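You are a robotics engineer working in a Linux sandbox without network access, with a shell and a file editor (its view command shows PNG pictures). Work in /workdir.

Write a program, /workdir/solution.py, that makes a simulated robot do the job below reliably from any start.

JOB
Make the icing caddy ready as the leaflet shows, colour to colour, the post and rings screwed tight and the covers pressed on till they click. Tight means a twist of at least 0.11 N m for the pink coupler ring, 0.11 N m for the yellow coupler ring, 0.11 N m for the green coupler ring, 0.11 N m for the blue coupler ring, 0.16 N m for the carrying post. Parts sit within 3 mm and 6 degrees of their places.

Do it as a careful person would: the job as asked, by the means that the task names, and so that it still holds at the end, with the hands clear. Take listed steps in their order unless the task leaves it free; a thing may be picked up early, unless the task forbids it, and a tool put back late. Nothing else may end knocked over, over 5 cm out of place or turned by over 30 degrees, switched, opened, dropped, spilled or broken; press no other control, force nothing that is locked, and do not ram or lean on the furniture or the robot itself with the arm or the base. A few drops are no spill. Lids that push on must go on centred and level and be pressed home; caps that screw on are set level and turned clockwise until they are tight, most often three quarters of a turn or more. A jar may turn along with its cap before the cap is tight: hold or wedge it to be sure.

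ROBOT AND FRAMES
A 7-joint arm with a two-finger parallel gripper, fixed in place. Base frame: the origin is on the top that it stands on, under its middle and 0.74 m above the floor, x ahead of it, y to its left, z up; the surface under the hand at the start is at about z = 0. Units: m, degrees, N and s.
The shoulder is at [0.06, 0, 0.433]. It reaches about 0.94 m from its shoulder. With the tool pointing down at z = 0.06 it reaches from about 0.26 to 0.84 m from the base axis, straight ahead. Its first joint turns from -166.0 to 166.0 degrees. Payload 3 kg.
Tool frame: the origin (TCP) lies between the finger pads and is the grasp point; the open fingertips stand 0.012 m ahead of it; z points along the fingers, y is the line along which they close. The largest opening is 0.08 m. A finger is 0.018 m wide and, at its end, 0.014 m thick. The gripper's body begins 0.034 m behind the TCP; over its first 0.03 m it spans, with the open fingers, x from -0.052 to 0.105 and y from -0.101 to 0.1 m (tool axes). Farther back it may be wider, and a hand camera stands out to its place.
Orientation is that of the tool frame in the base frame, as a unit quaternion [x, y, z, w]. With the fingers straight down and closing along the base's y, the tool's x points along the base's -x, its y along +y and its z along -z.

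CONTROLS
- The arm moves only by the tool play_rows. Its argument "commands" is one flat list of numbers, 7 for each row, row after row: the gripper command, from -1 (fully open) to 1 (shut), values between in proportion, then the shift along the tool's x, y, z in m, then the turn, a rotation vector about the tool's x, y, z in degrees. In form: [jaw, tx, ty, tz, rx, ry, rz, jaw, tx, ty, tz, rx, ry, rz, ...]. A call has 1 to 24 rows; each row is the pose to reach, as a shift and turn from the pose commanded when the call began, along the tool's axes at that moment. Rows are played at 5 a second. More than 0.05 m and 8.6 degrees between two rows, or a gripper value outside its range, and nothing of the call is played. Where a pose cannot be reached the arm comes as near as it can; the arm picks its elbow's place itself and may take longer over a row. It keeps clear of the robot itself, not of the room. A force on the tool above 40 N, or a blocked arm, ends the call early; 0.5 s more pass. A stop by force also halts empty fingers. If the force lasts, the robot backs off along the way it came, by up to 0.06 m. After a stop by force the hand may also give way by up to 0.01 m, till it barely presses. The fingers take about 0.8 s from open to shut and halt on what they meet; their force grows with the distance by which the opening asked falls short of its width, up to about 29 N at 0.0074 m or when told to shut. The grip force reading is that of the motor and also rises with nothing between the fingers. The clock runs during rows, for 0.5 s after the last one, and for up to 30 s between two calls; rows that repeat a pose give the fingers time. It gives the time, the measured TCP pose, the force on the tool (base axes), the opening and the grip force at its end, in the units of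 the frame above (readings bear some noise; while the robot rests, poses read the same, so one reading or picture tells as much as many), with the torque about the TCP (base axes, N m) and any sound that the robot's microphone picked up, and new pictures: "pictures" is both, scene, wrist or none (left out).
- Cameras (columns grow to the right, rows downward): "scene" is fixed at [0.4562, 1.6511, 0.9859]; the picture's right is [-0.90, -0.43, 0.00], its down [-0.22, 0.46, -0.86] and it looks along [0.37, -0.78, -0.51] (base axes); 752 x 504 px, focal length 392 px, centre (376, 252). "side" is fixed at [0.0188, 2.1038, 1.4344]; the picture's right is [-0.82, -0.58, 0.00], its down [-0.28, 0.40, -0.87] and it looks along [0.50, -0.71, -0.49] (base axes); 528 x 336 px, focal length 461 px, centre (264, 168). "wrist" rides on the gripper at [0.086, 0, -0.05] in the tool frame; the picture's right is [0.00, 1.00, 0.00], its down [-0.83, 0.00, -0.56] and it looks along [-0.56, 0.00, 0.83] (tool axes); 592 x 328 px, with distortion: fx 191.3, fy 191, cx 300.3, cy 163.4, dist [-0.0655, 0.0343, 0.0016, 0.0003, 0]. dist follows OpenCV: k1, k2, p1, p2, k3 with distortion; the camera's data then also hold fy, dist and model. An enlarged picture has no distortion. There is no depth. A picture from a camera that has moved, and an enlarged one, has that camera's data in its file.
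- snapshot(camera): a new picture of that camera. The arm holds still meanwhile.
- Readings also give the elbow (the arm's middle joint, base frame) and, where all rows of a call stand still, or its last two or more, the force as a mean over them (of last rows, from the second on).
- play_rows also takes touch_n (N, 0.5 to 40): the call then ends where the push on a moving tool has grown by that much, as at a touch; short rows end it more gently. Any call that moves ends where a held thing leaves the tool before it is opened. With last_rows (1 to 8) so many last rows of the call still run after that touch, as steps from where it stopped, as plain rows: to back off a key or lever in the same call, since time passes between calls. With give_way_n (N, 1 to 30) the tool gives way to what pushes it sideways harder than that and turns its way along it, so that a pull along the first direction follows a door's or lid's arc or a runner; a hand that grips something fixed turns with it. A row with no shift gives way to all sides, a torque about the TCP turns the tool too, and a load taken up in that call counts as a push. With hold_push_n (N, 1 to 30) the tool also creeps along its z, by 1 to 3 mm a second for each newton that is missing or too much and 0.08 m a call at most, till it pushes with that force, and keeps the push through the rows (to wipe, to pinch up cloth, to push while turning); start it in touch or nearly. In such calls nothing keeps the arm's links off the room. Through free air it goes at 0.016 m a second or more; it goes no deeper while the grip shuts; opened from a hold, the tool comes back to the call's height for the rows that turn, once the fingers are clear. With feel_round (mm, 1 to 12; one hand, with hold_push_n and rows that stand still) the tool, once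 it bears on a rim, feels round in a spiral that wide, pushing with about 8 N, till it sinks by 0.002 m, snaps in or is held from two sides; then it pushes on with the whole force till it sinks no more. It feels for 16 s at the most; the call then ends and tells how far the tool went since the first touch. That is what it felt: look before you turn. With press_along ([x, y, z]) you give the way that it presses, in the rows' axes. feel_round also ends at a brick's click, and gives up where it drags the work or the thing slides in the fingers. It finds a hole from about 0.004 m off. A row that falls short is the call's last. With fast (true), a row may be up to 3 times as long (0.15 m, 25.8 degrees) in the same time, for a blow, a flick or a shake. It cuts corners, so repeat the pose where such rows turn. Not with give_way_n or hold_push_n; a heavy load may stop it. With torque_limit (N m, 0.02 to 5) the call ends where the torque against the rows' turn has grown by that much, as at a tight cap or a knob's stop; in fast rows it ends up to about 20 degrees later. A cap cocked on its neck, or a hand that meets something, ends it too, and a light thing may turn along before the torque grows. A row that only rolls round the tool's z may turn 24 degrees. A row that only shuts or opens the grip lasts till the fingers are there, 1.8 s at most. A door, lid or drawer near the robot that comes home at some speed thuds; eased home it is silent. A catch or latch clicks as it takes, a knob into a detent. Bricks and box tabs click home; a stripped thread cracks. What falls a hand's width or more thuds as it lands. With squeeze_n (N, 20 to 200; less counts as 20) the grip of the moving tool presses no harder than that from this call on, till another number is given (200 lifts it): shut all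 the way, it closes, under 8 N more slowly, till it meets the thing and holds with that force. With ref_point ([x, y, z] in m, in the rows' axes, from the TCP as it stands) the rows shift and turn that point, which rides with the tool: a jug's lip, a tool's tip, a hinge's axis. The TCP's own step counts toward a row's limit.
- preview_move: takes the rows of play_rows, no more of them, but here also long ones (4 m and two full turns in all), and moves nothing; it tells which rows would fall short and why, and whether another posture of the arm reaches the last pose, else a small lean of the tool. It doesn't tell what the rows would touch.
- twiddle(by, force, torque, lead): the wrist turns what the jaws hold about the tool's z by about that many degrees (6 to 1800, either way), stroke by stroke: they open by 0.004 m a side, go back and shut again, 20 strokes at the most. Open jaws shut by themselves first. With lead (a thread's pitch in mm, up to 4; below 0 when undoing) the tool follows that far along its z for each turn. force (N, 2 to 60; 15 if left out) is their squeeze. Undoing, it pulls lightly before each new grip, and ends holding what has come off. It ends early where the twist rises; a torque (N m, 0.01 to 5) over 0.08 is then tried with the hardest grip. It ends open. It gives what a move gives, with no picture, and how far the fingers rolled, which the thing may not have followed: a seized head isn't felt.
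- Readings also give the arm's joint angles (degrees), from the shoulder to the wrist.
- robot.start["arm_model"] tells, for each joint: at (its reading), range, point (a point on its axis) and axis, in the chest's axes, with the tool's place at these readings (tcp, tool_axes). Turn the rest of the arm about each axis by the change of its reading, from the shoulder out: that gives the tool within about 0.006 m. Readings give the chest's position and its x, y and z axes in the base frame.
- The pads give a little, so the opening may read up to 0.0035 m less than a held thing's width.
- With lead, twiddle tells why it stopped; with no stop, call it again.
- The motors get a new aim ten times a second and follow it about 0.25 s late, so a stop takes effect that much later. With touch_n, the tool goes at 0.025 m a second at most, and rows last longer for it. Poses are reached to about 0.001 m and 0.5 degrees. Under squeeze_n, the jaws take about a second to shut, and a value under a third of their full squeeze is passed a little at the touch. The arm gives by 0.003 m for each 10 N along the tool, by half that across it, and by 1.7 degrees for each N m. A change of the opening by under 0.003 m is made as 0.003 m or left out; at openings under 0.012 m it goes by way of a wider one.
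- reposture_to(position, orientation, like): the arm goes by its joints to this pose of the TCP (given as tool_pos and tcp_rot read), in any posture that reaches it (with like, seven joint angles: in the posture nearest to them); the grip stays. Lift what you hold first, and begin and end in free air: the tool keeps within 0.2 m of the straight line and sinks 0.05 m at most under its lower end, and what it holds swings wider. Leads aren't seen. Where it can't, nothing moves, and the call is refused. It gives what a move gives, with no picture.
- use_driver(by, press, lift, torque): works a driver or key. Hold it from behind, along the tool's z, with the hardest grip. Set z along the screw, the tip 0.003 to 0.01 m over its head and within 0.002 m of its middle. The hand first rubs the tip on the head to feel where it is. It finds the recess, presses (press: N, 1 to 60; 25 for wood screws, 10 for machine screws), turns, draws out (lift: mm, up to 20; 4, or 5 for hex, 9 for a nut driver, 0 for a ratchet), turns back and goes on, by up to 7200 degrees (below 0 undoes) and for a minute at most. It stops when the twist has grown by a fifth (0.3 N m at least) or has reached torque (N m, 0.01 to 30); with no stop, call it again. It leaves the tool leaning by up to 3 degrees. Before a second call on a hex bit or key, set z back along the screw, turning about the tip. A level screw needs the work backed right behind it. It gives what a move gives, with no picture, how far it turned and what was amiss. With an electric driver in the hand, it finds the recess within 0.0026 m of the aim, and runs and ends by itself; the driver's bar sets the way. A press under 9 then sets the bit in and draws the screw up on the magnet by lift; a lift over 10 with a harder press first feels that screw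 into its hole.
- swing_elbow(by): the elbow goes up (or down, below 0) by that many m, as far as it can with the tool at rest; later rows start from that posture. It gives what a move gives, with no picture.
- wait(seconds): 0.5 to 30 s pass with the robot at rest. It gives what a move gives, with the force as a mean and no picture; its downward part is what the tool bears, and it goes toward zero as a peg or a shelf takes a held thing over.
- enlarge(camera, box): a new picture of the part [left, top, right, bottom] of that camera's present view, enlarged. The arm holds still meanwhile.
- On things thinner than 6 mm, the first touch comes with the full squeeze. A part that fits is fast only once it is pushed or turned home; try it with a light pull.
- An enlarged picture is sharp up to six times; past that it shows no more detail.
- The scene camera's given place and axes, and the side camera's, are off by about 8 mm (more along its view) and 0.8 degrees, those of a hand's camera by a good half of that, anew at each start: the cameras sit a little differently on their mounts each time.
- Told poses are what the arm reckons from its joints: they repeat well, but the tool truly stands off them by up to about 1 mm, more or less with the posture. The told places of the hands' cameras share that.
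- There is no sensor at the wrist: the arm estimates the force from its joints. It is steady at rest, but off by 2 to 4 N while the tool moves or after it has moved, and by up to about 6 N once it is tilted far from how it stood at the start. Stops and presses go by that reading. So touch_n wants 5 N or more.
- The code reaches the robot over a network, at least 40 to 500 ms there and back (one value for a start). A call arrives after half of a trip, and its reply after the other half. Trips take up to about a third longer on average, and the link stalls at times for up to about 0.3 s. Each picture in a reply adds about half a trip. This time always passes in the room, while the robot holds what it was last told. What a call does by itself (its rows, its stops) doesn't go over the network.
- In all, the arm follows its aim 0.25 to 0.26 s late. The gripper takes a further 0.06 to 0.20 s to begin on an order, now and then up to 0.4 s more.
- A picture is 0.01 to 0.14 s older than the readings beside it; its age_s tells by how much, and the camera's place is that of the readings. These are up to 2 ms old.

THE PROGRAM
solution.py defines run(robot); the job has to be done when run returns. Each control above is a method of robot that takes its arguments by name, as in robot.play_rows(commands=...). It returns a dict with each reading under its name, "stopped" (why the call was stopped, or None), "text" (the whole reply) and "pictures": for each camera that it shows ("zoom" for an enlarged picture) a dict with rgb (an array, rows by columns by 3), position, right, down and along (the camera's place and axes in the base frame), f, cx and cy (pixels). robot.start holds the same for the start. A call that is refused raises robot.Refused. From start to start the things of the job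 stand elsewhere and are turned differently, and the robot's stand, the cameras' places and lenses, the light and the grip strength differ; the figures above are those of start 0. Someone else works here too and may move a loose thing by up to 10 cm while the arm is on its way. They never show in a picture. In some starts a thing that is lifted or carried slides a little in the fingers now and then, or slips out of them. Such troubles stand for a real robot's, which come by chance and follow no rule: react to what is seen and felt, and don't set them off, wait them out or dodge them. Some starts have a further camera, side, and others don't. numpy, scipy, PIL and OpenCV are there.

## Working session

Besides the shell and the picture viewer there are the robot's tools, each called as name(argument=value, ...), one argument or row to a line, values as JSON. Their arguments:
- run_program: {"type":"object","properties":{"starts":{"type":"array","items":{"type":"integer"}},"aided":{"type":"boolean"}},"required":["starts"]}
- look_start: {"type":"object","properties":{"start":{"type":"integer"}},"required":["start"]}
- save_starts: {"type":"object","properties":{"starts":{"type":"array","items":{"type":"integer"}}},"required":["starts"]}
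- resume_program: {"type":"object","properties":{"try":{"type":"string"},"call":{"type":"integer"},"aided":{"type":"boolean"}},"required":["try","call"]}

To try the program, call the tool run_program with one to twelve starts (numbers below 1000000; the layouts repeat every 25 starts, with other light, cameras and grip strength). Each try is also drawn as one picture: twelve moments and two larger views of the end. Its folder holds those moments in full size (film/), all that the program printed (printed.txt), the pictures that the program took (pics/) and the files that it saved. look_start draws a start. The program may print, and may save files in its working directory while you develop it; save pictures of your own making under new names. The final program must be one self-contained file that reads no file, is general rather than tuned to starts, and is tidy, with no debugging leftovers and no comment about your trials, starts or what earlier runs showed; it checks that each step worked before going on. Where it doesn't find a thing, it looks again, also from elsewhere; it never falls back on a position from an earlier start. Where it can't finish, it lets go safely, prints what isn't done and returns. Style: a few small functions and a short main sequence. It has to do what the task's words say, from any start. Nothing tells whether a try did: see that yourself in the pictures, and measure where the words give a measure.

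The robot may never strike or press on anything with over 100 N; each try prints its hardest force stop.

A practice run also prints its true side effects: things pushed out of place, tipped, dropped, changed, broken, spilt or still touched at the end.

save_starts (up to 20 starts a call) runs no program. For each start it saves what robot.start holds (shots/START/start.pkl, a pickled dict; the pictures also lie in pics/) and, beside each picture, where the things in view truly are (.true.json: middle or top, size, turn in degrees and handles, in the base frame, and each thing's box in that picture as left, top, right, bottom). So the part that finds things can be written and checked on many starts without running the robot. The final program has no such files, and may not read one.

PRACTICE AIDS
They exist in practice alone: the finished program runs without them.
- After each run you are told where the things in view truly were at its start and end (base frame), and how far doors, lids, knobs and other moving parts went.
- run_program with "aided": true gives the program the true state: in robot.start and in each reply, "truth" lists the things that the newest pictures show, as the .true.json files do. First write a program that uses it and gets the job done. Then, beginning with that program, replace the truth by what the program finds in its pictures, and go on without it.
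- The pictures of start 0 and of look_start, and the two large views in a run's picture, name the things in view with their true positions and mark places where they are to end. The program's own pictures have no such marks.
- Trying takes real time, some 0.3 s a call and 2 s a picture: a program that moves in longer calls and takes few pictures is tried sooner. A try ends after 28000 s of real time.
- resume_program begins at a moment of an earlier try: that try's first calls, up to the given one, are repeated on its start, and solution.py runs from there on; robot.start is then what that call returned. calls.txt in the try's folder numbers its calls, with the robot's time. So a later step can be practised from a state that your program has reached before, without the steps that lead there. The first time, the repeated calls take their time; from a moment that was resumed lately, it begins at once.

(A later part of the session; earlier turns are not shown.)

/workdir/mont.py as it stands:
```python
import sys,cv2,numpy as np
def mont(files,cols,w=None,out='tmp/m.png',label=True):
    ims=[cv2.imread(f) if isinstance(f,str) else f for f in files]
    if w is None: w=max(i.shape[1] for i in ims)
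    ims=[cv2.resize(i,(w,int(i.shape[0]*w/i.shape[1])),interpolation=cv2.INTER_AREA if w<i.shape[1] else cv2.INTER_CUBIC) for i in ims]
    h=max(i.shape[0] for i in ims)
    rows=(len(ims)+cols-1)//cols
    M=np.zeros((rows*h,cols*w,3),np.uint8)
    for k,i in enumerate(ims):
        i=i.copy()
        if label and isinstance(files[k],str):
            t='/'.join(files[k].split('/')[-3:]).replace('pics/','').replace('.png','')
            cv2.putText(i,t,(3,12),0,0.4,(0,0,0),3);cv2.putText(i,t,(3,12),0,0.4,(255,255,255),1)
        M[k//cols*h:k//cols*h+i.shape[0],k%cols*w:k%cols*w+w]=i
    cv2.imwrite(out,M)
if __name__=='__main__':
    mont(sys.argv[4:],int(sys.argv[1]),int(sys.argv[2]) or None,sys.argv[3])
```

```bash
cd /workdir; cat src/l_main.py src/i_move.py src/h_cell.py
```

```text
# ---------------------------------------------------------------- the job

MOST_STEPS, MOST_TROUBLES = 200, 35


def carry_out(cell, plan):
    dbg("PLAN", plan.part, plan.place, plan.cost, plan.grip.tilt, plan.grip.width, plan.pick.opening, plan.part.middle, lean(plan.part.frame))  #D
    if plan.part.doubtful and 60 < lean(plan.part.frame) < 120:
        return look_into(cell, plan.part)
    pick(cell, plan)
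    (lower_onto if plan.place else shift_aside if plan.grip.rough else set_down)(cell, plan)


def next_plan(cell, kind, places):
    """A move toward filling one of some places with a kind of part."""
    world = cell.world
    if kind == "post" and (plan := choose_move(cell, [(part, None) for part in hemmed_in_later(cell)])):
        return plan
    if all(part.kind != kind for part in world.loose()):
        cell.find_missing()
    parts = sorted((part for part in world.loose() if part.kind == kind),
                   key=lambda part: (lean(part.frame) < 45, norm(part.middle - world.caddy[:3, 3])))
    if plan := choose_move(cell, [(part, part.colour or places[0]) for part in parts]):
        return plan
    for part in parts:
        world.forget(part)
    raise DeadEnd(f"no {kind} was found that the hand can take")


def take_step(cell):
    """Does the next thing that is due in the leaflet's order. Tells whether there is more to do."""
    world = cell.world
    for kind, places in PLACES.items():
        parts = {place: world.placed(kind, place) for place in places}
        if unfinished := [part for part in parts.values() if part and not part.done]:
            make_fast(cell, unfinished[0])
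            return True
        if empty := [place for place in places if not parts[place]]:
            carry_out(cell, next_plan(cell, kind, empty))
            return True
    look_over(cell)
    return False


def look_over(cell):
    """Takes the hand well clear of the caddy and checks that all still stands."""
    world = cell.world
    cell.look(world.caddy[:3, 3] + Z * 0.08, [world.caddy[:3, :3] @ (0, y, 1) for y in (0.4, 0.2, 0)], 0.36, 0.3,
              rolls=(90, 270), across=world.caddy[:3, 0])
    for part in [part for part in world.parts if part.kind in ("post", "cover")]:
        inspect(cell, part)


def recover(cell):
    """Gets the hand empty after a trouble and looks at how things now lie there."""
    cell.arm.kinematics.shunned.append(cell.arm.aim)
    empty_hand(cell)
    cell.look_round(cell.arm.tool[:3, 3])
    cell.find_missing()


def assemble(cell):
    """Takes step after step, recovering from troubles, till all is done or nothing more can be."""
    troubles, upset = 0, False
    for _ in range(MOST_STEPS):
        try:
            save_state(cell, "step", upset=upset)  #D
            if upset:
                recover(cell)
            elif cell.world is None:
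                cell.find_bearings()
                cell.find_missing()
            elif not take_step(cell):
                return
            upset = False
        except (Trouble, cell.robot.Refused) as trouble:
            dbg("TROUBLE", trouble)  #D
            print("Trouble:", trouble)
            troubles, upset = troubles + (10 if isinstance(trouble, DeadEnd) else 1), cell.world is not None
            if troubles > MOST_TROUBLES:
                return


def left_undone(world):
    return [f"{kind} ({place})" for kind, places in PLACES.items() for place in places
            if not (world and (part := world.placed(kind, place)) and part.done)]


def run(robot):
    robot = Logged(robot)  #D
    cell = resumed(robot)  #F cell = Cell(robot)
    assemble(cell)
    if undone := left_undone(cell.world):
        with contextlib.suppress(Trouble, robot.Refused):
            empty_hand(cell)
        print("Not done:", ", ".join(undone))
    else:
        print("The caddy is ready.")


# ---------------------------------------------------------------- planning the next move

Hold = collections.namedtuple("Hold", "cost hand joints opening")
Plan = collections.namedtuple("Plan", "cost part grip pick put place")

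# Ways to take a part: its grips, the gap beside each finger and how far askew the hand comes down.
Style = collections.namedtuple("Style", "grips gap skews")
PLAIN = [Style(grips_of, GAP, [0]), Style(grips_of, 3.5 * MM, [0])]
AWKWARD = [Style(end_grips_of, 4 * MM, [0]), Style(grips_of, 10 * MM, [-24, -12, 12, 24]),
           Style(grips_of, 16 * MM, [-72, -60, -48, -36, 36, 48, 60, 72])]

# The lean of a part that lies, and how far out of plumb it may be let go and still right itself.
LYING = {"post": 88.3, "bottle": 90, "tip": 107, "ring": 90, "cover": 90}
RIGHTS_ITSELF = {"post": (0,), "bottle": (0, 7.5), "tip": (0, 12, 24), "ring": (0, 15, 30, 42), "cover": (0, 7.5, 15)}


def spins(kind):
    """The turns about its axis that leave a part looking the same."""
    return turn(Z, np.arange(0, 360, 90 if kind == "bottle" else 15))


def ways_to_pick(cell, part, style, relief):
    """For each grip that can take a part where it is, the best way to do so."""
    skewed = pose(part.middle) @ turn(Z, style.skews) @ pose(-part.middle) @ part.frame
    frames = skewed[:, None] @ spins(part.kind)
    extra = np.repeat(np.abs(style.skews) / 8, frames.shape[1])
    best = best_hands(cell.arm.kinematics, relief, frames.reshape(-1, 4, 4), style.grips(part.kind), extra, style.gap)
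    overhangs = part.kind == "bottle" and lean(part.frame) > 45
    return {grip: Hold(cost + grip.cost + 3 * (overhangs and grip.width < 0.03), hand, joints, grip.width + 2 * style.gap)
            for grip, (cost, hand, joints) in best.items()}


def best_hold(cell, part, relief):
    return min(ways_to_pick(cell, part, PLAIN[0], relief).values(), key=lambda hold: hold.cost, default=None)


def plan_carry(cell, part, picks, relief, goals, extra=0, most=60):
    """The best way to take a part to one of some poses with a single grip, or None."""
    grips = [grip for grip in picks if (lean(goals @ grip.frame) > 115).any()]
    grips = sorted(grips, key=lambda grip: picks[grip].cost + (180 - lean(goals @ grip.frame).max()) / 30)[:most]
    puts = best_hands(cell.arm.kinematics, relief, goals, grips, extra)
    plans = [Plan(picks[grip].cost + put[0], part, grip, picks[grip], Hold(*put, grip.width + 2 * GAP), None)
             for grip, put in puts.items()]
    return min(plans, key=lambda plan: plan.cost, default=None)


def free_spots(relief, near, needed, count=4):
    """Level places with room round them, within easy reach, near a point and away from some that are needed."""
    spots = carry(relief.board, grid(spaced(-0.51, 0.51, 0.015), spaced(-0.17, 0.12, 0.015), [0]))
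    spots[:, 2] = relief.top(spots)
    rings = spots[:, None] + around(np.arange(0, 360, 20), np.arange(0.01, 0.121, 0.01)[:, None]).reshape(-1, 3)
    steps = (relief.top(rings, 5) - rings[..., 2]).reshape(len(spots), 12, -1)
    level = np.cumprod((np.abs(steps) < MM).all(2), 1).sum(1) * 0.01
    room = np.cumprod((steps < 5 * MM).all(2), 1).sum(1) * 0.01
    far = np.maximum(0, np.abs(norm(spots) - 0.58) - 0.1)
    merits = room + 0.5 * np.minimum(level, 0.07) - 0.05 * norm(spots - near) - 0.3 * far
    merits[(level < 0.025) | (spots[:, 2] > BOARD_TOP + MM)] = -np.inf
    for point in needed:
        merits[norm((spots - point)[:, :2]) < 0.12] = -np.inf
    for _ in range(count):
        best = merits.argmax()
        if np.isfinite(merits[best]):
            yield spots[best]
        merits[norm(spots - spots[best]) < 0.08] = -np.inf


def stances(part, tilt, misses):
    """Poses in which to let a part go so that it comes to rest at a tilt, and how far each is off."""
    misses = np.unique(np.outer((-1, 1), misses))
    frames = [grounded(part.shape, turn(Y, tilt + miss) @ pose(-part.shape.middle * bool(tilt)), 0) for miss in misses]
    return np.array(frames), np.abs(misses)


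def plan_standing(cell, part, picks, relief, spots):
    """The best way to stand a part upright on one of some free spots."""
    frames, misses = stances(part, 0, RIGHTS_ITSELF[part.kind])
    goals = pose(spots)[:, None, None] @ turn(Z, ALL_ROUND[::2, None]) @ frames
    extra = misses / 10 + 0.2 * np.arange(len(spots))[:, None, None] + np.zeros(goals.shape[:3])
    return plan_carry(cell, part, picks, relief, goals.reshape(-1, 4, 4), extra.ravel(), most=30)


def plan_laying(cell, part, picks, relief, spots):
    """The best way to lay a part down on a free spot so that it can be turned upright from there."""
    tilt = LYING[part.kind]
    frames, misses = stances(part, tilt, (0, 12) if lean(part.frame) > 130 else (0,))
    goals = pose(spots)[:, None, None, None] @ turn(Z, ALL_ROUND[::2, None, None]) @ frames[:, None] @ turn(Z, (0, 180))
    righting = sorted((grip for grip in grips_of(part.kind) if 37 < tilt - grip.tilt < 53), key=lambda grip: grip.cost)
    rests = goals[:, :, misses.argmin()].reshape(-1, 4, 4)
    onward = [hand_costs(cell.arm.kinematics, relief, rests @ grip.frame, grip.width + 2 * GAP)[0] for grip in righting[:8]]
    onward = np.reshape(onward, (-1, *goals.shape[:2], 1, 2)).min((0, 4))[..., None]
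    extra = onward + misses[:, None] / 10 + np.zeros(goals.shape[:4])
    return plan_carry(cell, part, picks, relief, goals.reshape(-1, 4, 4), extra.ravel(), most=20)


def plan_shifting(cell, part, picks, relief, spots):
    """The best way to pinch a part anyhow and to carry it, as it lies, to a free spot."""
    picks = {Grip(inverse(part.frame) @ pick.hand, pick.opening - 4 * MM, grip.tilt, 0, rough=True): pick
             for grip, pick in sorted(picks.items(), key=lambda item: item[1].cost)[:6]}
    goals = pose(spots)[:, None] @ turn(Z, ALL_ROUND) @ grounded(part.shape, shifted(part.frame, -part.middle), 0)
    return plan_carry(cell, part, picks, relief, goals.reshape(-1, 4, 4))


def plan_move(cell, part, style, place=None, needed=()):
    """How to bring a part to a place or else to a spot where it is easier to take; None if there is no way."""
    world, options = cell.world, []
    picks = ways_to_pick(cell, part, style, world.relief())
    if not picks:
        return None
    if place:
        goal = shifted(world.home(part.kind, place), Z * SEATS[part.kind].rest)
        if direct := plan_carry(cell, part, picks, world.relief([part]), goal @ spins(part.kind)):
            options.append((direct.cost, direct._replace(place=place)))
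    if not options or direct.cost > 7:
        relief = world.relief([part], filled=True)
        spots = np.array(list(free_spots(relief, part.middle, needed)))
        exact = [(plan_standing, 4), (plan_laying, 5 if part.kind == "cover" else 9)]
        for planner, toll in exact * (style in PLAIN) + [(plan_shifting, 20)]:
            if plan := planner(cell, part, picks, relief, spots):
                options.append((plan.cost + toll, plan))
    dbg("options", part, place, style.gap, [round(cost, 1) for cost, _ in options])  #D
    return min(options, key=lambda option: option[0], default=(0, None))[1]


def blockers(cell, part):
    """The loose parts in the way of the best grip on a part, and the points that the hand and arm need for it."""
    world, kinematics = cell.world, cell.arm.kinematics
    others = [other for other in world.loose() if other is not part and norm(other.middle - part.middle) < 0.45]
    if hold := best_hold(cell, part, world.relief(others)):
        needed = np.vstack([carry(hold.hand, HAND_CORNERS), kinematics.link_points(hold.joints[None])[0]])
        for other in others:
            if np.isinf(hand_costs(kinematics, world.floor.with_parts([other]), hold.hand[None], hold.opening)[0]):
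                yield other, needed[needed[:, 2] < 0.22]


def choose_move(cell, wishes):
    """The plainest move that furthers one of some wishes, each of them a part and a place for it."""
    plain = ((part, style, place) for style in PLAIN for part, place in wishes)
    clearing = ((other, style, None, needed) for part, _ in wishes for other, needed in blockers(cell, part)
                for style in PLAIN if other.moves < 3)
    awkward = ((part, style) for style in AWKWARD for part, _ in wishes)
    plans = (plan_move(cell, *attempt) for attempt in itertools.chain(plain, clearing, awkward))
    return next(filter(None, plans), None)


def hemmed_in_later(cell):
    """The small parts that the hand could hardly take any more once the caddy is filled."""
    world = cell.world
    for part in world.loose():
        if part.kind not in ("post", "bottle") and part.moves < 2:
            hold = best_hold(cell, part, world.relief(set(world.loose()) - {part}, filled=True))
            if not hold or hold.cost > 10:
                yield part


# ---------------------------------------------------------------- going about and looking

WANTED = ([("bottle", colour) for colour in COLOURS] + [("post", None)]
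          + [(kind, colour) for kind in ("ring", "cover") for colour in COLOURS] + [("tip", None)] * 4)
TOOL_CLOUD = np.vstack(box_points(HAND, 20 * MM) + finger_clouds(0.08, 0.02) + finger_clouds(0, 0.02))
ALL_ROUND = np.arange(0, 360, 15)


def even_rows(poses):
    """Poses along a dense way, about as far apart as rows may be."""
    steps = np.maximum(norm(np.diff(poses[:, :3, 3], axis=0)) / 0.03, norm(turn_between(poses[:-1], poses[1:])) / 5.5)
    kept = np.flatnonzero(np.diff(np.floor(np.append(0, np.cumsum(steps)))))
    stops = poses[np.unique([0, *kept + 1, len(poses) - 1])]
    return [row for first, last in zip(stops, stops[1:]) for row in line_of_poses(first, last, 0.043)]


class Cell:
    """The robot at its table: it finds its bearings, travels without touching and looks at things."""

    def __init__(self, robot):
        self.robot, self.arm = robot, Arm(robot)
        self.mount = Mount(robot.start["pictures"]["wrist"], self.arm.tool)
        self.world = self.held = self.grip = self.plan = None

    def heights_needed(self, way, poses):
        """How high the tool has to be at each pose of a way to pass over everything."""
        if self.world is None:
            return np.full(len(poses), 0.4)
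        relief, cloud = self.world.relief([self.held]), TOOL_CLOUD
        if self.held:
            cloud = np.vstack([cloud, carry(self.grip, self.held.shape.skin[::20])])
        points = carry(poses, cloud)
        lacks = np.maximum(relief.top(points, 15) + 0.025, 0 if self.held else 0.13) - points[..., 2]
        return poses[:, 2, 3] + np.maximum(lacks.max(1), 0.04 - self.arm.kinematics.headroom(way, relief))

    def travel(self, goal, joints):
        """Rises, crosses over as the joints would take it, and comes straight down to a pose."""
        arm = self.arm
        way = np.linspace(arm.joints, joints, 3 + int(np.abs(joints - arm.joints).max()))
        poses, shares = arm.kinematics.chain(way)[0], np.linspace(0, 1, len(way))[:, None]
        poses[:, :3, 3] += (1 - shares) * (arm.tool - poses[0])[:3, 3] + shares * (goal - poses[-1])[:3, 3]
        heights = np.maximum(poses[:, 2, 3], ndimage.maximum_filter1d(self.heights_needed(way, poses), 15))
        poses[:, 2, 3] = np.minimum(np.maximum.accumulate(heights), np.maximum.accumulate(heights[::-1])[::-1])
        rise = [*line_of_poses(arm.tool, poses[0], 0.04), poses[0], poses[0]] * bool(arm.off(poses[0]) > 2 * MM)
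        arm.play([*rise, *even_rows(poses), poses[-1], poses[-1]])
        arm.check_free()
        if arm.off(poses[-1]) > 0.03:
            arm.swing(shifted(poses[-1], Z * max(0, 0.32 - poses[-1, 2, 3])), joints)
        elif self.world and abs(arm.joints - joints)[2] > 6 + 200 * arm.kinematics.headroom(joints[None], self.world.relief()):
            arm.take_posture(joints)
        if arm.off(goal) > 3 * MM:
            arm.reach(goal)

    def picture(self, target, size):
        """An enlarged picture that takes in so large a thing at a point."""
        local = carry(inverse(self.arm.tool), target)
        zoom = np.clip(1.7 * norm(local - self.mount.told[:3, 3]) / size, 1, 5)
        reply = self.robot.enlarge(camera="wrist", box=self.mount.box(local, zoom))
        return View(reply["pictures"]["zoom"], self.mount, self.arm.width)

    def look(self, target, directions, distance, size, rolls=ALL_ROUND, across=X):
        """A picture of a point from the first of some directions that suits the arm, or None."""
        options = grid(range(len(directions)), rolls, (12, 22, 32))
        back = unit(np.array(directions, float))[options[:, 0].astype(int)]
        right = unit(np.cross(across, back))
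        eyes = pose(target + distance * back, np.stack([np.cross(right, -back), right, -back], -1))
        hands = eyes @ turn(Z, options[:, 1]) @ turn(Y, options[:, 2]) @ pose(-self.mount.told[:3, 3])
        relief = self.world.relief() if self.world else Relief(np.eye(4), np.zeros(MAP_SIZE[::-1], np.float32))
        costs, joints = hand_costs(self.arm.kinematics, relief, hands, 0.08)
        costs[relief.room(hands, TOOL_CLOUD, (15,), 0.02) == 0] = np.inf
        costs += options[:, 0] + np.abs(joints - self.arm.joints).sum(1) / 150 + np.abs(options[:, 2] - 22) / 30
        for _ in range(3):
            if np.isfinite(costs[best := costs.argmin()]):
                with contextlib.suppress(OutOfReach):
                    self.travel(hands[best], joints[best])
                    return self.picture(target, size)
                costs[apart(hands, hands[best]) < 0.15] = np.inf
        return None

    def look_down(self, target, distance=0.42, size=0.28, **how):
        """A picture from above, or from nearer the robot where the arm cannot get there."""
        inward = -unit(target * [1, 1, 0])
        return self.look(target, [Z + slant * inward for slant in (0, 0.15, 0.3, 0.5, 0.8)], distance, size, **how)

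    def find_bearings(self):
        """Finds the caddy and the leaflet, and corrects the camera's mount on the way."""
        ahead, views, self.mount.correction = heading(self.arm.tool[:3, 3]), [], np.eye(4)
        for bearing in ahead + np.array([0, -45, 45, -90, 90]):
            target = around(bearing, 0.55)
            wide = self.look_down(target, 0.6, 1.1, rolls=(-20, 0, 20), across=-unit(target))
            if wide and (found := spot_caddy(wide)).quality > 0.6:
                break
        else:
            raise Trouble("the caddy was not found")
        caddy = found.frame
        for roll, x, y in ((270, 0, 0), (270, 0, -0.5), (270, 0, 0.35), (180, -0.4, -0.1), (90, 0, -0.4), (0, 0.4, -0.1)):
            views.append(self.look(caddy[:3, 3], [caddy[:3, :3] @ (x, y, 1)], 0.4, 0.28,
                                   rolls=roll + np.arange(-30, 31, 15), across=caddy[:3, 0]))
        views = [view for view in views if view]
        caddy = calibrate(views, caddy)
        board = shifted(caddy, -Z * caddy[2, 3])
        wood = views[0].project(carry(board, grid(spaced(-0.2, 0.2, 0.01), (-0.1, -0.08, 0.07), [BOARD_TOP])))
        hue = np.median(views[0].sample(wood[None], views[0].hsv)[..., 0])
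        self.world = World(caddy, spot_leaflet([wide] + views, board).frame, hue, read_labels(views[0], caddy, hue))

    def missing(self):
        return list((collections.Counter(WANTED)
                     - collections.Counter((part.kind, part.colour) for part in self.world.parts)).elements())

    def take_stock(self, views, eager):
        """Brings the list of loose parts up to date from pictures taken from above; if eager, faint finds count too."""
        world = self.world
        fixtures = world.fixtures(whole_caddy=not (eager or world.blanks))
        finder = Finder(views, world, [view.cover(fixtures, 2 * MM) for view in views])
        for part in sorted(world.parts, key=lambda part: not part.place):
            if not part.place and any(view.shows(view.project(part.middle), border=40) for view in views):
                found = finder.near(part, [part.frame])
                if found.quality > 0.45:
                    part.frame = found.frame
                elif found.evidence < -3:
                    world.parts.remove(part)
                    continue
            finder.leave_out(part)
        for (kind, colour), count in collections.Counter(self.missing()).items():
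            for found in finder.search(kind, colour, world.tiles(), count + bool(world.blanks)):
                part = Part(kind, colour, found.frame)
                doubts = sum(other.kind == kind and norm(other.middle - part.middle) < 0.01 for other in world.blanks)
                dbg("found", part, found.quality, found.evidence, part.middle, lean(part.frame), doubts)  #D
                alone = all(norm(other.middle - part.middle) > 0.02 for other in world.parts)
                plain = found.quality > 0.38 + 0.07 * min(doubts, 3) and (eager or found.evidence > 15)
                if alone and plain and (kind, colour) in self.missing():
                    world.parts.append(part)
                    finder.leave_out(part)

    def scan(self, middle, offsets, eager=False):
        """Takes stock from above some points of the board."""
        axes = self.world.board[:3, :3]
        targets = [[*middle[:2], BOARD_TOP] + axes[:, :2] @ offset for offset in offsets]
        views = [view for target in targets if (view := self.look_down(target, rolls=(0, 180), across=axes[:, 0]))]
        self.take_stock(views, eager)

    def find_missing(self):
        """While parts are missing, looks over the whole table in a zigzag, and then in the opposite one."""
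        for side in (1, -1):
            if self.missing():
                zigzag = [(0.47 - 0.11 * index, 0.01 + side * 0.05 * (-1) ** index) for index in range(10)]
                self.scan(self.world.board[:3, 3], zigzag, eager=side < 0)

    def look_round(self, point):
        self.scan(point, [(0, 0.06), (0.03, -0.07), (-0.05, 0)])
```

```bash
cd /workdir; cat src/f_plan.py src/j_hand.py; cut -c1-180 runs/025_start2/log.txt | tail -60
```

```text
# ---------------------------------------------------------------- choosing grips and ways

GAP = 6 * MM
HAND_CLOUD = np.vstack(box_points(HAND, 10 * MM))
HAND_CORNERS = np.vstack(box_points(HAND, 1))
SIGHT_LINE = np.linspace((0.08, 0, -0.055), (0.04, 0, -0.03), 8)

# Where each kind of part may be held: from and to along its axis, its width there (mm) and a cost.
BANDS = {
    "post": [(101, 121, 32, 0), (40, 75, 12, 3)],
    "bottle": [(78, 91, 25, 0), (35, 64, 44, 0.5), (6, 24, 44, 2.5)],
    "tip": [(1.2, 14, 20.2, 0)],
    "ring": [(0, 17.4, 35, 0)],
    "cover": [(0, 33, 28, 0)],
}
# What it costs if the camera sees a part only from its end, as it does in a grip tilted by -60 or 120.
END_ON = {"post": 3, "bottle": 3, "tip": 2, "ring": 0, "cover": 0.5}


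def distance_to(boxes, points):
    """How near the nearest of some points comes to boxes, for each row of points."""
    gaps = [norm(np.maximum(np.abs(carry(inverse(pose(np.multiply(middle, MM)) @ turn(Y, angle)), points))
                            - np.multiply(half, MM), 0)) for middle, half, angle in boxes]
    return np.min(gaps, axis=(0, 2), initial=1)


class Grip:
    """A way to hold a part: the tool's pose in the part's frame. A rough grip may close on any smaller width."""

    def __init__(self, frame, width, tilt, cost, rough=False):
        self.frame, self.inverse, self.width, self.tilt = frame, inverse(frame), width, tilt
        self.cost, self.rough = cost, rough

    def holds(self, opening):
        return (6 * MM if self.rough else self.width - 4.5 * MM) < opening < self.width + 2 * MM


def band_grips(shape, low, high, width, cost):
    """For each tilt and depth of the fingers, the grip that bears best on a band, and some higher up."""
    line, skin = Z * spaced(low, high, MM)[:, None], shape.skin[::max(1, len(shape.skin) // 500)]
    wider = shape.skin[shape.skin[:, 1] > width / 2 + 0.6 * MM] - Y * width / 2
    wider, heights = wider[::1 + len(wider) // 500], np.arange(low - 9 * MM, high + 15 * MM, 1.5 * MM)
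    for tilt, back in grid(np.arange(-172.5, 181, 7.5), (0, 3 * MM, 6 * MM, 9 * MM)):
        frames = pose(Z * heights[:, None]) @ hand_down(0, tilt) @ pose(-Z * (3 * MM + back))
        on_pad = (np.abs(carry(inverse(frames), line) - Z * 3 * MM) < 8.5 * MM).all(2)
        bearing = on_pad.sum(1) * MM - 0.05 * np.abs(heights - (low + high) / 2)
        bearing *= distance_to(HAND, carry(inverse(frames), skin)) > 6 * MM
        bearing *= distance_to(FINGER, carry(inverse(frames), wider)) > 1.4 * MM
        upward = 0 if back else int(low < 0.01 and abs(tilt) < 55) - int(high > shape.length - 3 * MM and abs(tilt) > 125)
        for index in np.unique(bearing.argmax() + upward * np.array([0, 2, 4, 6])):
            if 0 <= index < len(heights) and bearing[index] > 5 * MM and (tilt % 180 or not back):
                yield Grip(frames[index], width, tilt, cost + 0.015 / bearing[index] + back / 0.01 + 0.7 * (tilt != 0))


@functools.cache
def grips_of(kind):
    grips = [grip for *sizes, cost in BANDS[kind] for grip in band_grips(SHAPES[kind], *np.multiply(sizes, MM), cost)]
    for grip in grips:
        grip.cost += END_ON[kind] * max(0, 1 - abs(wrap(grip.tilt + 60, 180)) / 35)
    if kind == "post":
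        grips = [grip for grip in grips if (not -85 < grip.tilt < -35 if grip.width > 0.02 else 67 < abs(grip.tilt) < 113)]
    if kind == "bottle":
        grips += [Grip(turn(Z, spin) @ grip.frame, grip.width, grip.tilt, grip.cost)
                  for grip in grips if grip.width < 2 * Bottle.HALF for spin in range(15, 90, 15)]
    return grips


@functools.cache
def end_grips_of(kind):
    """Grips on the two ends of a short part that lies."""
    shape = SHAPES[kind]
    return [Grip(pose(shape.middle) @ turn(Z, spin) @ turn(Y, 90) @ turn(Z, 90) @ turn(Y, tilt) @ pose(-Z * 3 * MM),
                 shape.length, 90, 2) for spin in (0, 180) for tilt in (-20, 0, 20) if kind in ("ring", "cover")]


def hand_costs(kinematics, relief, hands, opening, most_slant=65):
    """How awkward each pose of the open hand is (infinite where it cannot be), and its joint angles."""
    costs, joints = np.full(len(hands), np.inf), np.zeros((len(hands), 7))
    left = np.flatnonzero((180 - lean(hands) < most_slant) & (relief.room(hands, HAND_CORNERS, (5,), 4 * MM) > 0))
    fingers = relief.room(hands[left], np.vstack(finger_clouds(opening, 3 * MM)), (2, 3, 4), 0.6 * MM)
    left, fingers = left[fingers > 0], fingers[fingers > 0]
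    body = relief.room(hands[left], HAND_CLOUD, (5, 9, 15), 4 * MM)
    left, tightness = left[body > 0], (8 / fingers - 2)[body > 0] + 15 / body[body > 0] - 1
    if len(left):
        joints[left], reached = kinematics.solve(hands[left])
        lack = np.maximum(0, -kinematics.headroom(joints[left], relief)) / 0.012
        reached &= lack < 1
        strain = 6 * lack + (np.maximum(0, 25 - kinematics.slack(joints[left])) / 12) ** 2
        blind = relief.room(hands[left], SIGHT_LINE, (9,), 0) == 0
        slant = ((180 - lean(hands[left])) / 45) ** 2
        strain += (np.maximum(0, 0.33 - norm(hands[left, :2, 3] - MAST)) / 0.05) ** 2
        failed = sum(apart(hands[left], other) < 0.08 for other in kinematics.shunned)
        costs[left] = np.where(reached, tightness + strain + slant + 1.5 * blind + 2 * failed, np.inf)
    return costs, joints


def best_hands(kinematics, relief, frames, grips, extra=0, gap=GAP):
    """For each grip, the best of a part's frames to hold it in: cost, tool pose and joint angles."""
    best = {}
    for width in {grip.width for grip in grips}:
        alike = [grip for grip in grips if grip.width == width]
        hands = frames @ np.array([grip.frame for grip in alike])[:, None]
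        costs, joints = hand_costs(kinematics, relief, hands.reshape(-1, 4, 4), width + 2 * gap)
        costs, joints = costs.reshape(len(alike), -1) + extra, joints.reshape(len(alike), -1, 7)
        for row, (grip, column) in enumerate(zip(alike, costs.argmin(1))):
            if np.isfinite(costs[row, column]):
                best[grip] = costs[row, column], hands[row, column], joints[row, column]
    return best


# ---------------------------------------------------------------- picking up and putting down

def in_front_of(world, view, part):
    """The mask of the other parts that stand between the camera and a part."""
    others = [other for other in world.parts if other is not part and not (other.place and other.place == part.place)]
    return view.covered_by(others, part.middle)


def refit(cell, part, view):
    """Fits a loose part anew in a close picture: either way round if that is in doubt, and anyhow if it fits badly."""
    finder = Finder([view], cell.world, [in_front_of(cell.world, view, part)])
    other_way = part.frame @ pose(part.shape.middle) @ turn(Y, 180) @ pose(-part.shape.middle)
    found = finder.near(part, [part.frame] + [other_way] * part.doubtful)
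    if found.quality < 0.55:
        others = finder.search(part.kind, part.colour, [part.middle * [1, 1, 0] + Z * cell.world.floor.top(part.middle)])
        others = [one for one in others if one.quality > 0.5 and norm(carry(one.frame, part.shape.middle) - part.middle) < 0.025]
        found = max([found] + others, key=lambda one: one.evidence)
    dbg("refit", part, found.quality, found.evidence, (carry(found.frame, part.shape.middle) - part.middle) * 1e3, turn_between(part.frame, found.frame))  #D
    if found.quality > 0.35:
        round_from_above = part.kind != "bottle" and abs(found.frame[2, 2]) > 0.95
        part.frame, part.doubtful = spun_like(found.frame, part.frame) if round_from_above else found.frame, False
    elif found.evidence < -3:
        cell.world.forget(part)
        raise Trouble(f"the {part} is no longer where it was")


def look_into(cell, part):
    """Looks along a lying part's axis to see at which end its mouth is."""
    axis = unit(part.frame[:3, 2] * [1, 1, 0])
    directions = [Z + slant * sign * axis for slant in (0.9, 0.6) for sign in (-1, 1)]
    if view := cell.look(part.middle, directions, 0.22, 0.1, across=np.cross(axis, Z)):
        refit(cell, part, view)
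    part.doubtful = False


def check_room(cell, hand, planned):
    """Makes sure that there is room for a hand pose that a picture has corrected."""
    change = apart(hand, planned.hand)
    costs, _ = hand_costs(cell.arm.kinematics, cell.world.relief([cell.held]), hand[None], planned.opening, most_slant=80)
    if change > 0.06 or change > 6 * MM and np.isinf(costs[0]):
        raise Trouble("things lie otherwise than was planned for")


def pick(cell, plan):
    """Takes a last look at a part from just above it, and grips it."""
    arm, part, expected = cell.arm, plan.part, plan.part.frame
    arm.set_width(plan.pick.opening)
    cell.travel(shifted(plan.pick.hand, Z * 0.055), plan.pick.joints)
    refit(cell, part, cell.picture(part.middle, part.shape.length + 0.05))
    hand = part.frame @ inverse(expected) @ plan.pick.hand
    check_room(cell, hand, plan.pick)
    arm.reach(shifted(hand, Z * 0.03))
    arm.move(hand, touch_n=9)
    if arm.off(hand) > 4 * MM:
        raise Trouble(f"the hand met something on its way down to the {part}")
    cell.grip = shifted(plan.grip.inverse, (inverse(arm.tool) @ hand)[:3, 3] * [1, 0, 1])
    arm.shut()
    if not plan.grip.holds(arm.width):
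        cell.world.forget(part)
        raise Trouble(f"the fingers did not get the {part}")
    cell.held, cell.plan = part, plan


def see_grip(cell, view):
    """Finds how the held part sits in the fingers: it may have slid or swung down."""
    part, expected, across = cell.held, view.tool @ cell.grip, view.tool[:3, 1]
    down = unit(np.cross(across, np.cross(across, Z)))
    axes, leeway = np.column_stack([np.cross(across, down), across, down]), (1.5 * MM, MM, 4 * MM, 0.5, 8, 0.5)
    hidden = view.covered_by([other for other in cell.world.parts if other is not part], view.tool[:3, 3])
    fits = []
    for slides, swings in (((0, 4), (0,)), ((0, 4, 8, 12), (-24, -12, 0, 12, 24))):
        guesses = [nudged(expected, np.append(slide * MM * down, swing * across), view.tool[:3, 3])
                   for slide, swing in grid(slides, swings)]
        fits += [fit([view], part.shape, guess, leeway, FINE, [hidden], axes) for guess in guesses]
        found = max(fits, key=lambda one: one.evidence)
        if found.quality > 0.6:
            break
    dbg("grip", part, found.quality, found.evidence, (carry(found.frame, part.shape.middle) - carry(expected, part.shape.middle)) * 1e3, turn_between(expected, found.frame))  #D
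    if found.quality < 0.35 or not cell.plan.grip.holds(cell.arm.width):
        raise Trouble(f"the {part} has shifted in the fingers")
    cell.grip, part.frame = inverse(view.tool) @ found.frame, found.frame


def let_go(cell):
    cell.held.frame, cell.held = cell.arm.tool @ cell.grip, None
    cell.arm.withdraw(cell.plan.put.opening)


def set_down(cell, plan):
    """Puts the held part down on the free spot that a plan ends at."""
    arm, part, goal = cell.arm, cell.held, plan.put.hand @ plan.grip.inverse
    cell.travel(shifted(plan.put.hand, Z * 0.03), plan.put.joints)
    see_grip(cell, cell.picture(carry(arm.tool @ cell.grip, part.shape.middle), part.shape.length + 0.04))
    hand = goal @ inverse(cell.grip)
    check_room(cell, hand, plan.put)
    arm.reach(shifted(hand, Z * 8 * MM))
    arm.lower(hand, MM)
    let_go(cell)
    part.moves += 1
    tilt = LYING[part.kind] if lean(goal) > 60 else 0
    across, anchor = np.cross(Z, goal[:3, 2]) if tilt else goal[:3, 1], part.shape.middle * bool(tilt)
    resting = pose(carry(goal, anchor)) @ turn(Z, heading(across) - 90) @ turn(Y, tilt) @ pose(-anchor)
    part.frame = grounded(part.shape, resting, cell.world.floor.top(carry(goal, anchor)))


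def shift_aside(cell, plan):
    """Puts a roughly held part down on a free spot, and looks for how it has come to lie."""
    arm, part = cell.arm, cell.held
    cell.travel(shifted(plan.put.hand, Z * 0.02), plan.put.joints)
    arm.lower(plan.put.hand, MM)
    let_go(cell)
    cell.world.parts.remove(part)
    cell.look_round(part.middle)


def empty_hand(cell):
    """Puts a part that is still held back where it came from, and leaves the hand open and clear."""
    arm, part = cell.arm, cell.held
    if part and cell.plan.grip.holds(arm.width):
        hand, before = cell.plan.pick.hand, cell.plan.pick.hand @ cell.plan.grip.inverse
        arm.move(shifted(arm.tool, Z * 0.02))
        cell.travel(shifted(hand, Z * 0.03), cell.plan.pick.joints)
        arm.lower(hand, 0)
        let_go(cell)
        part.frame = before
    else:
        if part:
            part.frame, cell.held = arm.tool @ cell.grip, None
            cell.world.forget(part)
        arm.withdraw(arm.width + 2 * GAP * (arm.jaw == 1))
    61 #38 pic
    65 #39 play 24r j-1.00 [-32.   87.4   2.4] [  34.9   -5.8 -127.5]  -> t77.2 [859.6 -94.7 355.8] F [-3.2, -2.4, 1.4] T [0.46, -0.34, -0.18] w80.0 q [ -3  51  -3  54  -8  67 -88]
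    67 #40 play 11r j-1.00 [-34.6 -29.2  -1.9] [  6.2   8.1 -48. ]  -> t80.1 [891.8 -61.7 356. ] F [-2.4, 0.9, -0.3] T [0.01, -0.29, -0.15] w80.0 q [  -2   53    1   54  -18   58 -
    68 #41 pic
    70 found pink bottle 0.592 68.5 [0.57 0.07 0.06] 0.00425 0
    77 found yellow bottle 0.597 63.4 [0.78 0.18 0.06] 0.00979 0
    81 found green bottle 0.514 41.2 [ 0.79 -0.04  0.06] 0.00869 0
    84 found blue bottle 0.552 54.5 [ 0.69 -0.06  0.06] 0.00524 0
   130 found post 0.508 46.4 [ 0.9  -0.    0.02] 95.9 0
   133 found pink ring 0.748 79 [0.52 0.15 0.02] 0.000645 0
   139 found yellow ring 0.75 75.3 [0.28 0.52 0.02] 0.000609 0
   142 found green ring 0.789 89.9 [0.52 0.44 0.02] 0.000743 0
   145 found blue ring 0.737 78.8 [0.42 0.62 0.02] 0.00188 0
   147 found pink cover 0.682 30.4 [0.74 0.35 0.01] 90 0
   150 found yellow cover 0.662 77.4 [0.24 0.44 0.03] 90 0
   151 found green cover 0.728 52.7 [0.51 0.58 0.01] 90 0
   153 found blue cover 0.726 60.7 [0.32 0.56 0.03] 90 0
   156 found tip 0.63 73.2 [0.68 0.24 0.03] 0.00081 0
   156 found tip 0.695 66.9 [0.86 0.17 0.03] 0.000253 0
   156 found tip 0.675 63.6 [0.74 0.25 0.03] 0.000674 0
   156 found tip 0.658 60.4 [0.88 0.05 0.03] 0.00153 0
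   156 STATE 41
   166 TROUBLE no post was found that the hand can take
   166 STATE 41
   185 #42 play 7r j-1.00 [ 18.5  -0.3 -46.4] [-0. -0. -0.]  -> t112.7 [891.5 -62.1 406.1] F [0.4, 1.7, -0.9] T [0.19, -0.07, -0.23] w80.0 q [  -2   52    2   48  -18   65 -130] me
   187 #43 play 6r j-1.00 [-74.5  60.1  24.2] [-0.3  0.3 -0.4]  -> t115.0 [806.7 -60.2 355.7] F [-0.5, -0.5, 0.7] T [0.46, -0.1, -0.13] w80.0 q [  -3   32    1   89  -22   44 -123]
   188 #44 pic
   189 #45 play 7r j-1.00 [ -26.9 -129.7  -11.2] [ 0.  -0.2  0.3]  -> t117.8 [878.   51.1 356. ] F [0.5, 0.7, 0.5] T [0.0, -0.09, -0.23] w80.0 q [   6   50    2   58  -22   60 -118
   190 #46 pic
   192 #47 play 6r j-1.00 [ 25.  101.7  11.3] [ 5.3 -3.5  1.7]  -> t120.4 [824.9 -39.1 354.3] F [-0.8, 0.0, -0.9] T [0.28, 0.11, -0.14] w80.0 q [  -4   35    3   85  -15   44 -126]
   192 #48 pic
   201 found post 0.474 33.8 [ 0.9  -0.    0.02] 96.4 1
   201 found post 0 0 [ 0.98 -0.2   0.06] 0 0
   201 STATE 48
   206 TROUBLE no post was found that the hand can take
   206 STATE 48
   216 #49 play 7r j-1.00 [ 15.7  -4.8 -47.2] [ 0.  0. -0.]  -> t136.7 [824.6 -39.5 404.8] F [0.4, -0.6, -0.2] T [0.35, 0.04, -0.35] w80.0 q [  -4   32    4   82  -14   50 -128] me
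   217 #50 play 6r j-1.00 [-79.4  62.9   7. ] [-5.3 -6.3 -1.5]  -> t138.9 [730.8 -29.6 367.1] F [0.1, 0.2, 0.6] T [0.31, 0.12, -0.13] w80.0 q [  -5   20    5  103  -13   48 -127] m
   218 #51 pic
   220 #52 play 7r j-1.00 [ -19.4 -130.4    8.1] [-0.3  9.8  0.1]  -> t141.6 [811.8  74.9 354.6] F [-0.4, -0.1, 1.5] T [0.28, -0.11, -0.15] w80.0 q [   7   35    3   84  -25   51 -
   220 #53 pic
   222 #54 play 6r j-1.00 [67.1 70.7 13.4] [ 0.1 -9.9  0. ]  -> t144.2 [808.5 -23.2 368. ] F [-1.3, 1.8, 0.0] T [-0.01, -0.01, -0.19] w80.0 q [  -5   35    6   80  -14   58 -127] m
   223 #55 pic
   232 found post 0.587 86.4 [ 0.9  -0.    0.02] 96.4 2
   232 found post 0 0 [0.83 0.2  0.03] 88.3 0
   232 STATE 55
   237 TROUBLE no post was found that the hand can take
   237 STATE 55
   247 #56 play 7r j-1.00 [ 10.5   0.1 -48.9] [ 0.  0. -0.]  -> t161.2 [808.4 -22.6 417.4] F [-1.7, -0.4, -1.6] T [0.06, -0.09, -0.21] w80.0 q [  -5   33    6   76  -14   64 -128] 
   249 #57 play 6r j-1.00 [-81.9  59.8  33.7] [ 0.2 -0.1 -0.2]  -> t163.3 [714.5 -12.8 367.6] F [0.9, 0.4, 0.2] T [0.09, 0.14, -0.07] w80.0 q [  -6   18    7  107  -14   48 -125] m
   250 #58 pic
   251 #59 play 7r j-1.00 [ -19.7 -130.5    8.6] [-0.2 10.2 -0. ]  -> t166.1 [795.3  91.6 355.4] F [-1.9, -0.1, 0.2] T [0.06, -0.38, -0.08] w80.0 q [   6   32    5   88  -27   51 -
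   252 #60 pic
   254 #61 play 6r j-1.00 [ 35.9 103.   25.5] [5.3 6.5 2.2]  -> t168.7 [752.2 -11.3 345.9] F [-0.6, 2.4, -0.4] T [0.0, 0.2, -0.23] w80.0 q [   0   22    0  109  -34   30 -106] mean
   255 #62 pic
   264 found post 0.604 93.3 [ 0.9  -0.    0.02] 96.2 3
   264 found post 0.274 -10.7 [ 0.77 -0.05  0.08] 0.00138 0
   264 STATE 62
   270 TROUBLE no post was found that the hand can take
   280 #63 play 7r j-1.00 [ 23.6  -4.8 -43.8] [-0. -0. -0.]  -> t186.3 [751.8 -11.7 395.7] F [-0.1, 1.3, 0.1] T [0.12, -0.02, -0.41] w80.0 q [  -1   17    2  108  -31   35 -110] me
```

```bash
cd /workdir; cat t4.py; cat pic.py; python3 pic.py 025_start2 2 600 41 55 62 58
```

```text
# offline walk-through of the planner: t4.py STATE...
import time,sys,pickle,solution
from solution import *
import os
solution.dbg=(lambda *a:print("       ",*a)) if os.environ.get("V") else (lambda *a:None)
for f in sys.argv[1:]:
  cell=load_state(Cell,None,pickle.load(open(f,'rb'))); W=cell.world; print(f,cell.missing())
  cell.find_missing=lambda:None
  for step in range(36):
    todo=[(k,[p for p in ps if not W.placed(k,p)]) for k,ps in PLACES.items()]; todo=[t for t in todo if t[1]]
    if not todo: print('  all placed in',step,'moves'); break
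    t=time.time()
    try: pl=next_plan(cell,*todo[0])
    except DeadEnd: pl=None; W.parts+=W.blanks
    t=time.time()-t
    if not pl: print('  STUCK',todo[0],[(str(p),p.middle,lean(p.frame)) for p in W.loose() if p.kind==todo[0][0]]); break
    p=pl.part; g=pl.put.hand@pl.grip.inverse
    if os.environ.get("V") or not pl.place or pl.cost>5 or t>8: print('  %-13s r%.2f lean%4.0f -> %-6s cost %4.1f tilt %4d w %d/%d pick lean %2.0f put lean %2.0f/%3.0f %.1fs'%(p,norm(p.middle),lean(p.frame),pl.place,pl.cost,pl.grip.tilt,pl.grip.width*1e3,pl.pick.opening*1e3,180-lean(pl.pick.hand),180-lean(pl.put.hand),lean(g),t),flush=True)
    if pl.place: p.place=pl.place; p.frame=W.home(p.kind,p.place); continue
    p.moves+=1; tilt=LYING[p.kind] if lean(g)>60 else 0
    across, anchor = np.cross(Z, g[:3, 2]) if tilt else g[:3, 1], p.shape.middle * bool(tilt)
    p.frame=grounded(p.shape,pose(carry(g, anchor)) @ turn(Z, heading(across) - 90) @ turn(Y, tilt) @ pose(-anchor),W.floor.top(carry(g,anchor)))
# pic.py RUN cols width CALL... : montage of the pictures taken at these (my) call numbers
import sys,glob,re
from mont import mont
import cv2
def pics_of(run):
    d=glob.glob(f'runs/{run}')[0]; P=sorted(glob.glob(d+'/pics/*_zoom.png'),key=lambda p:int(re.search(r'(\d+)_zoom',p)[1]))
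    N=[int(l.split()[1][1:]) for l in open(d+'/log.txt') if l.split()[2:3]==['pic']]
    return dict(zip(N,P[-len(N):]))
if __name__=='__main__':
    P=pics_of(sys.argv[1]); import subprocess
    subprocess.run(['python3','mont.py',sys.argv[2],sys.argv[3],'tmp/a.png']+[P[int(n)] for n in sys.argv[4:]])
```

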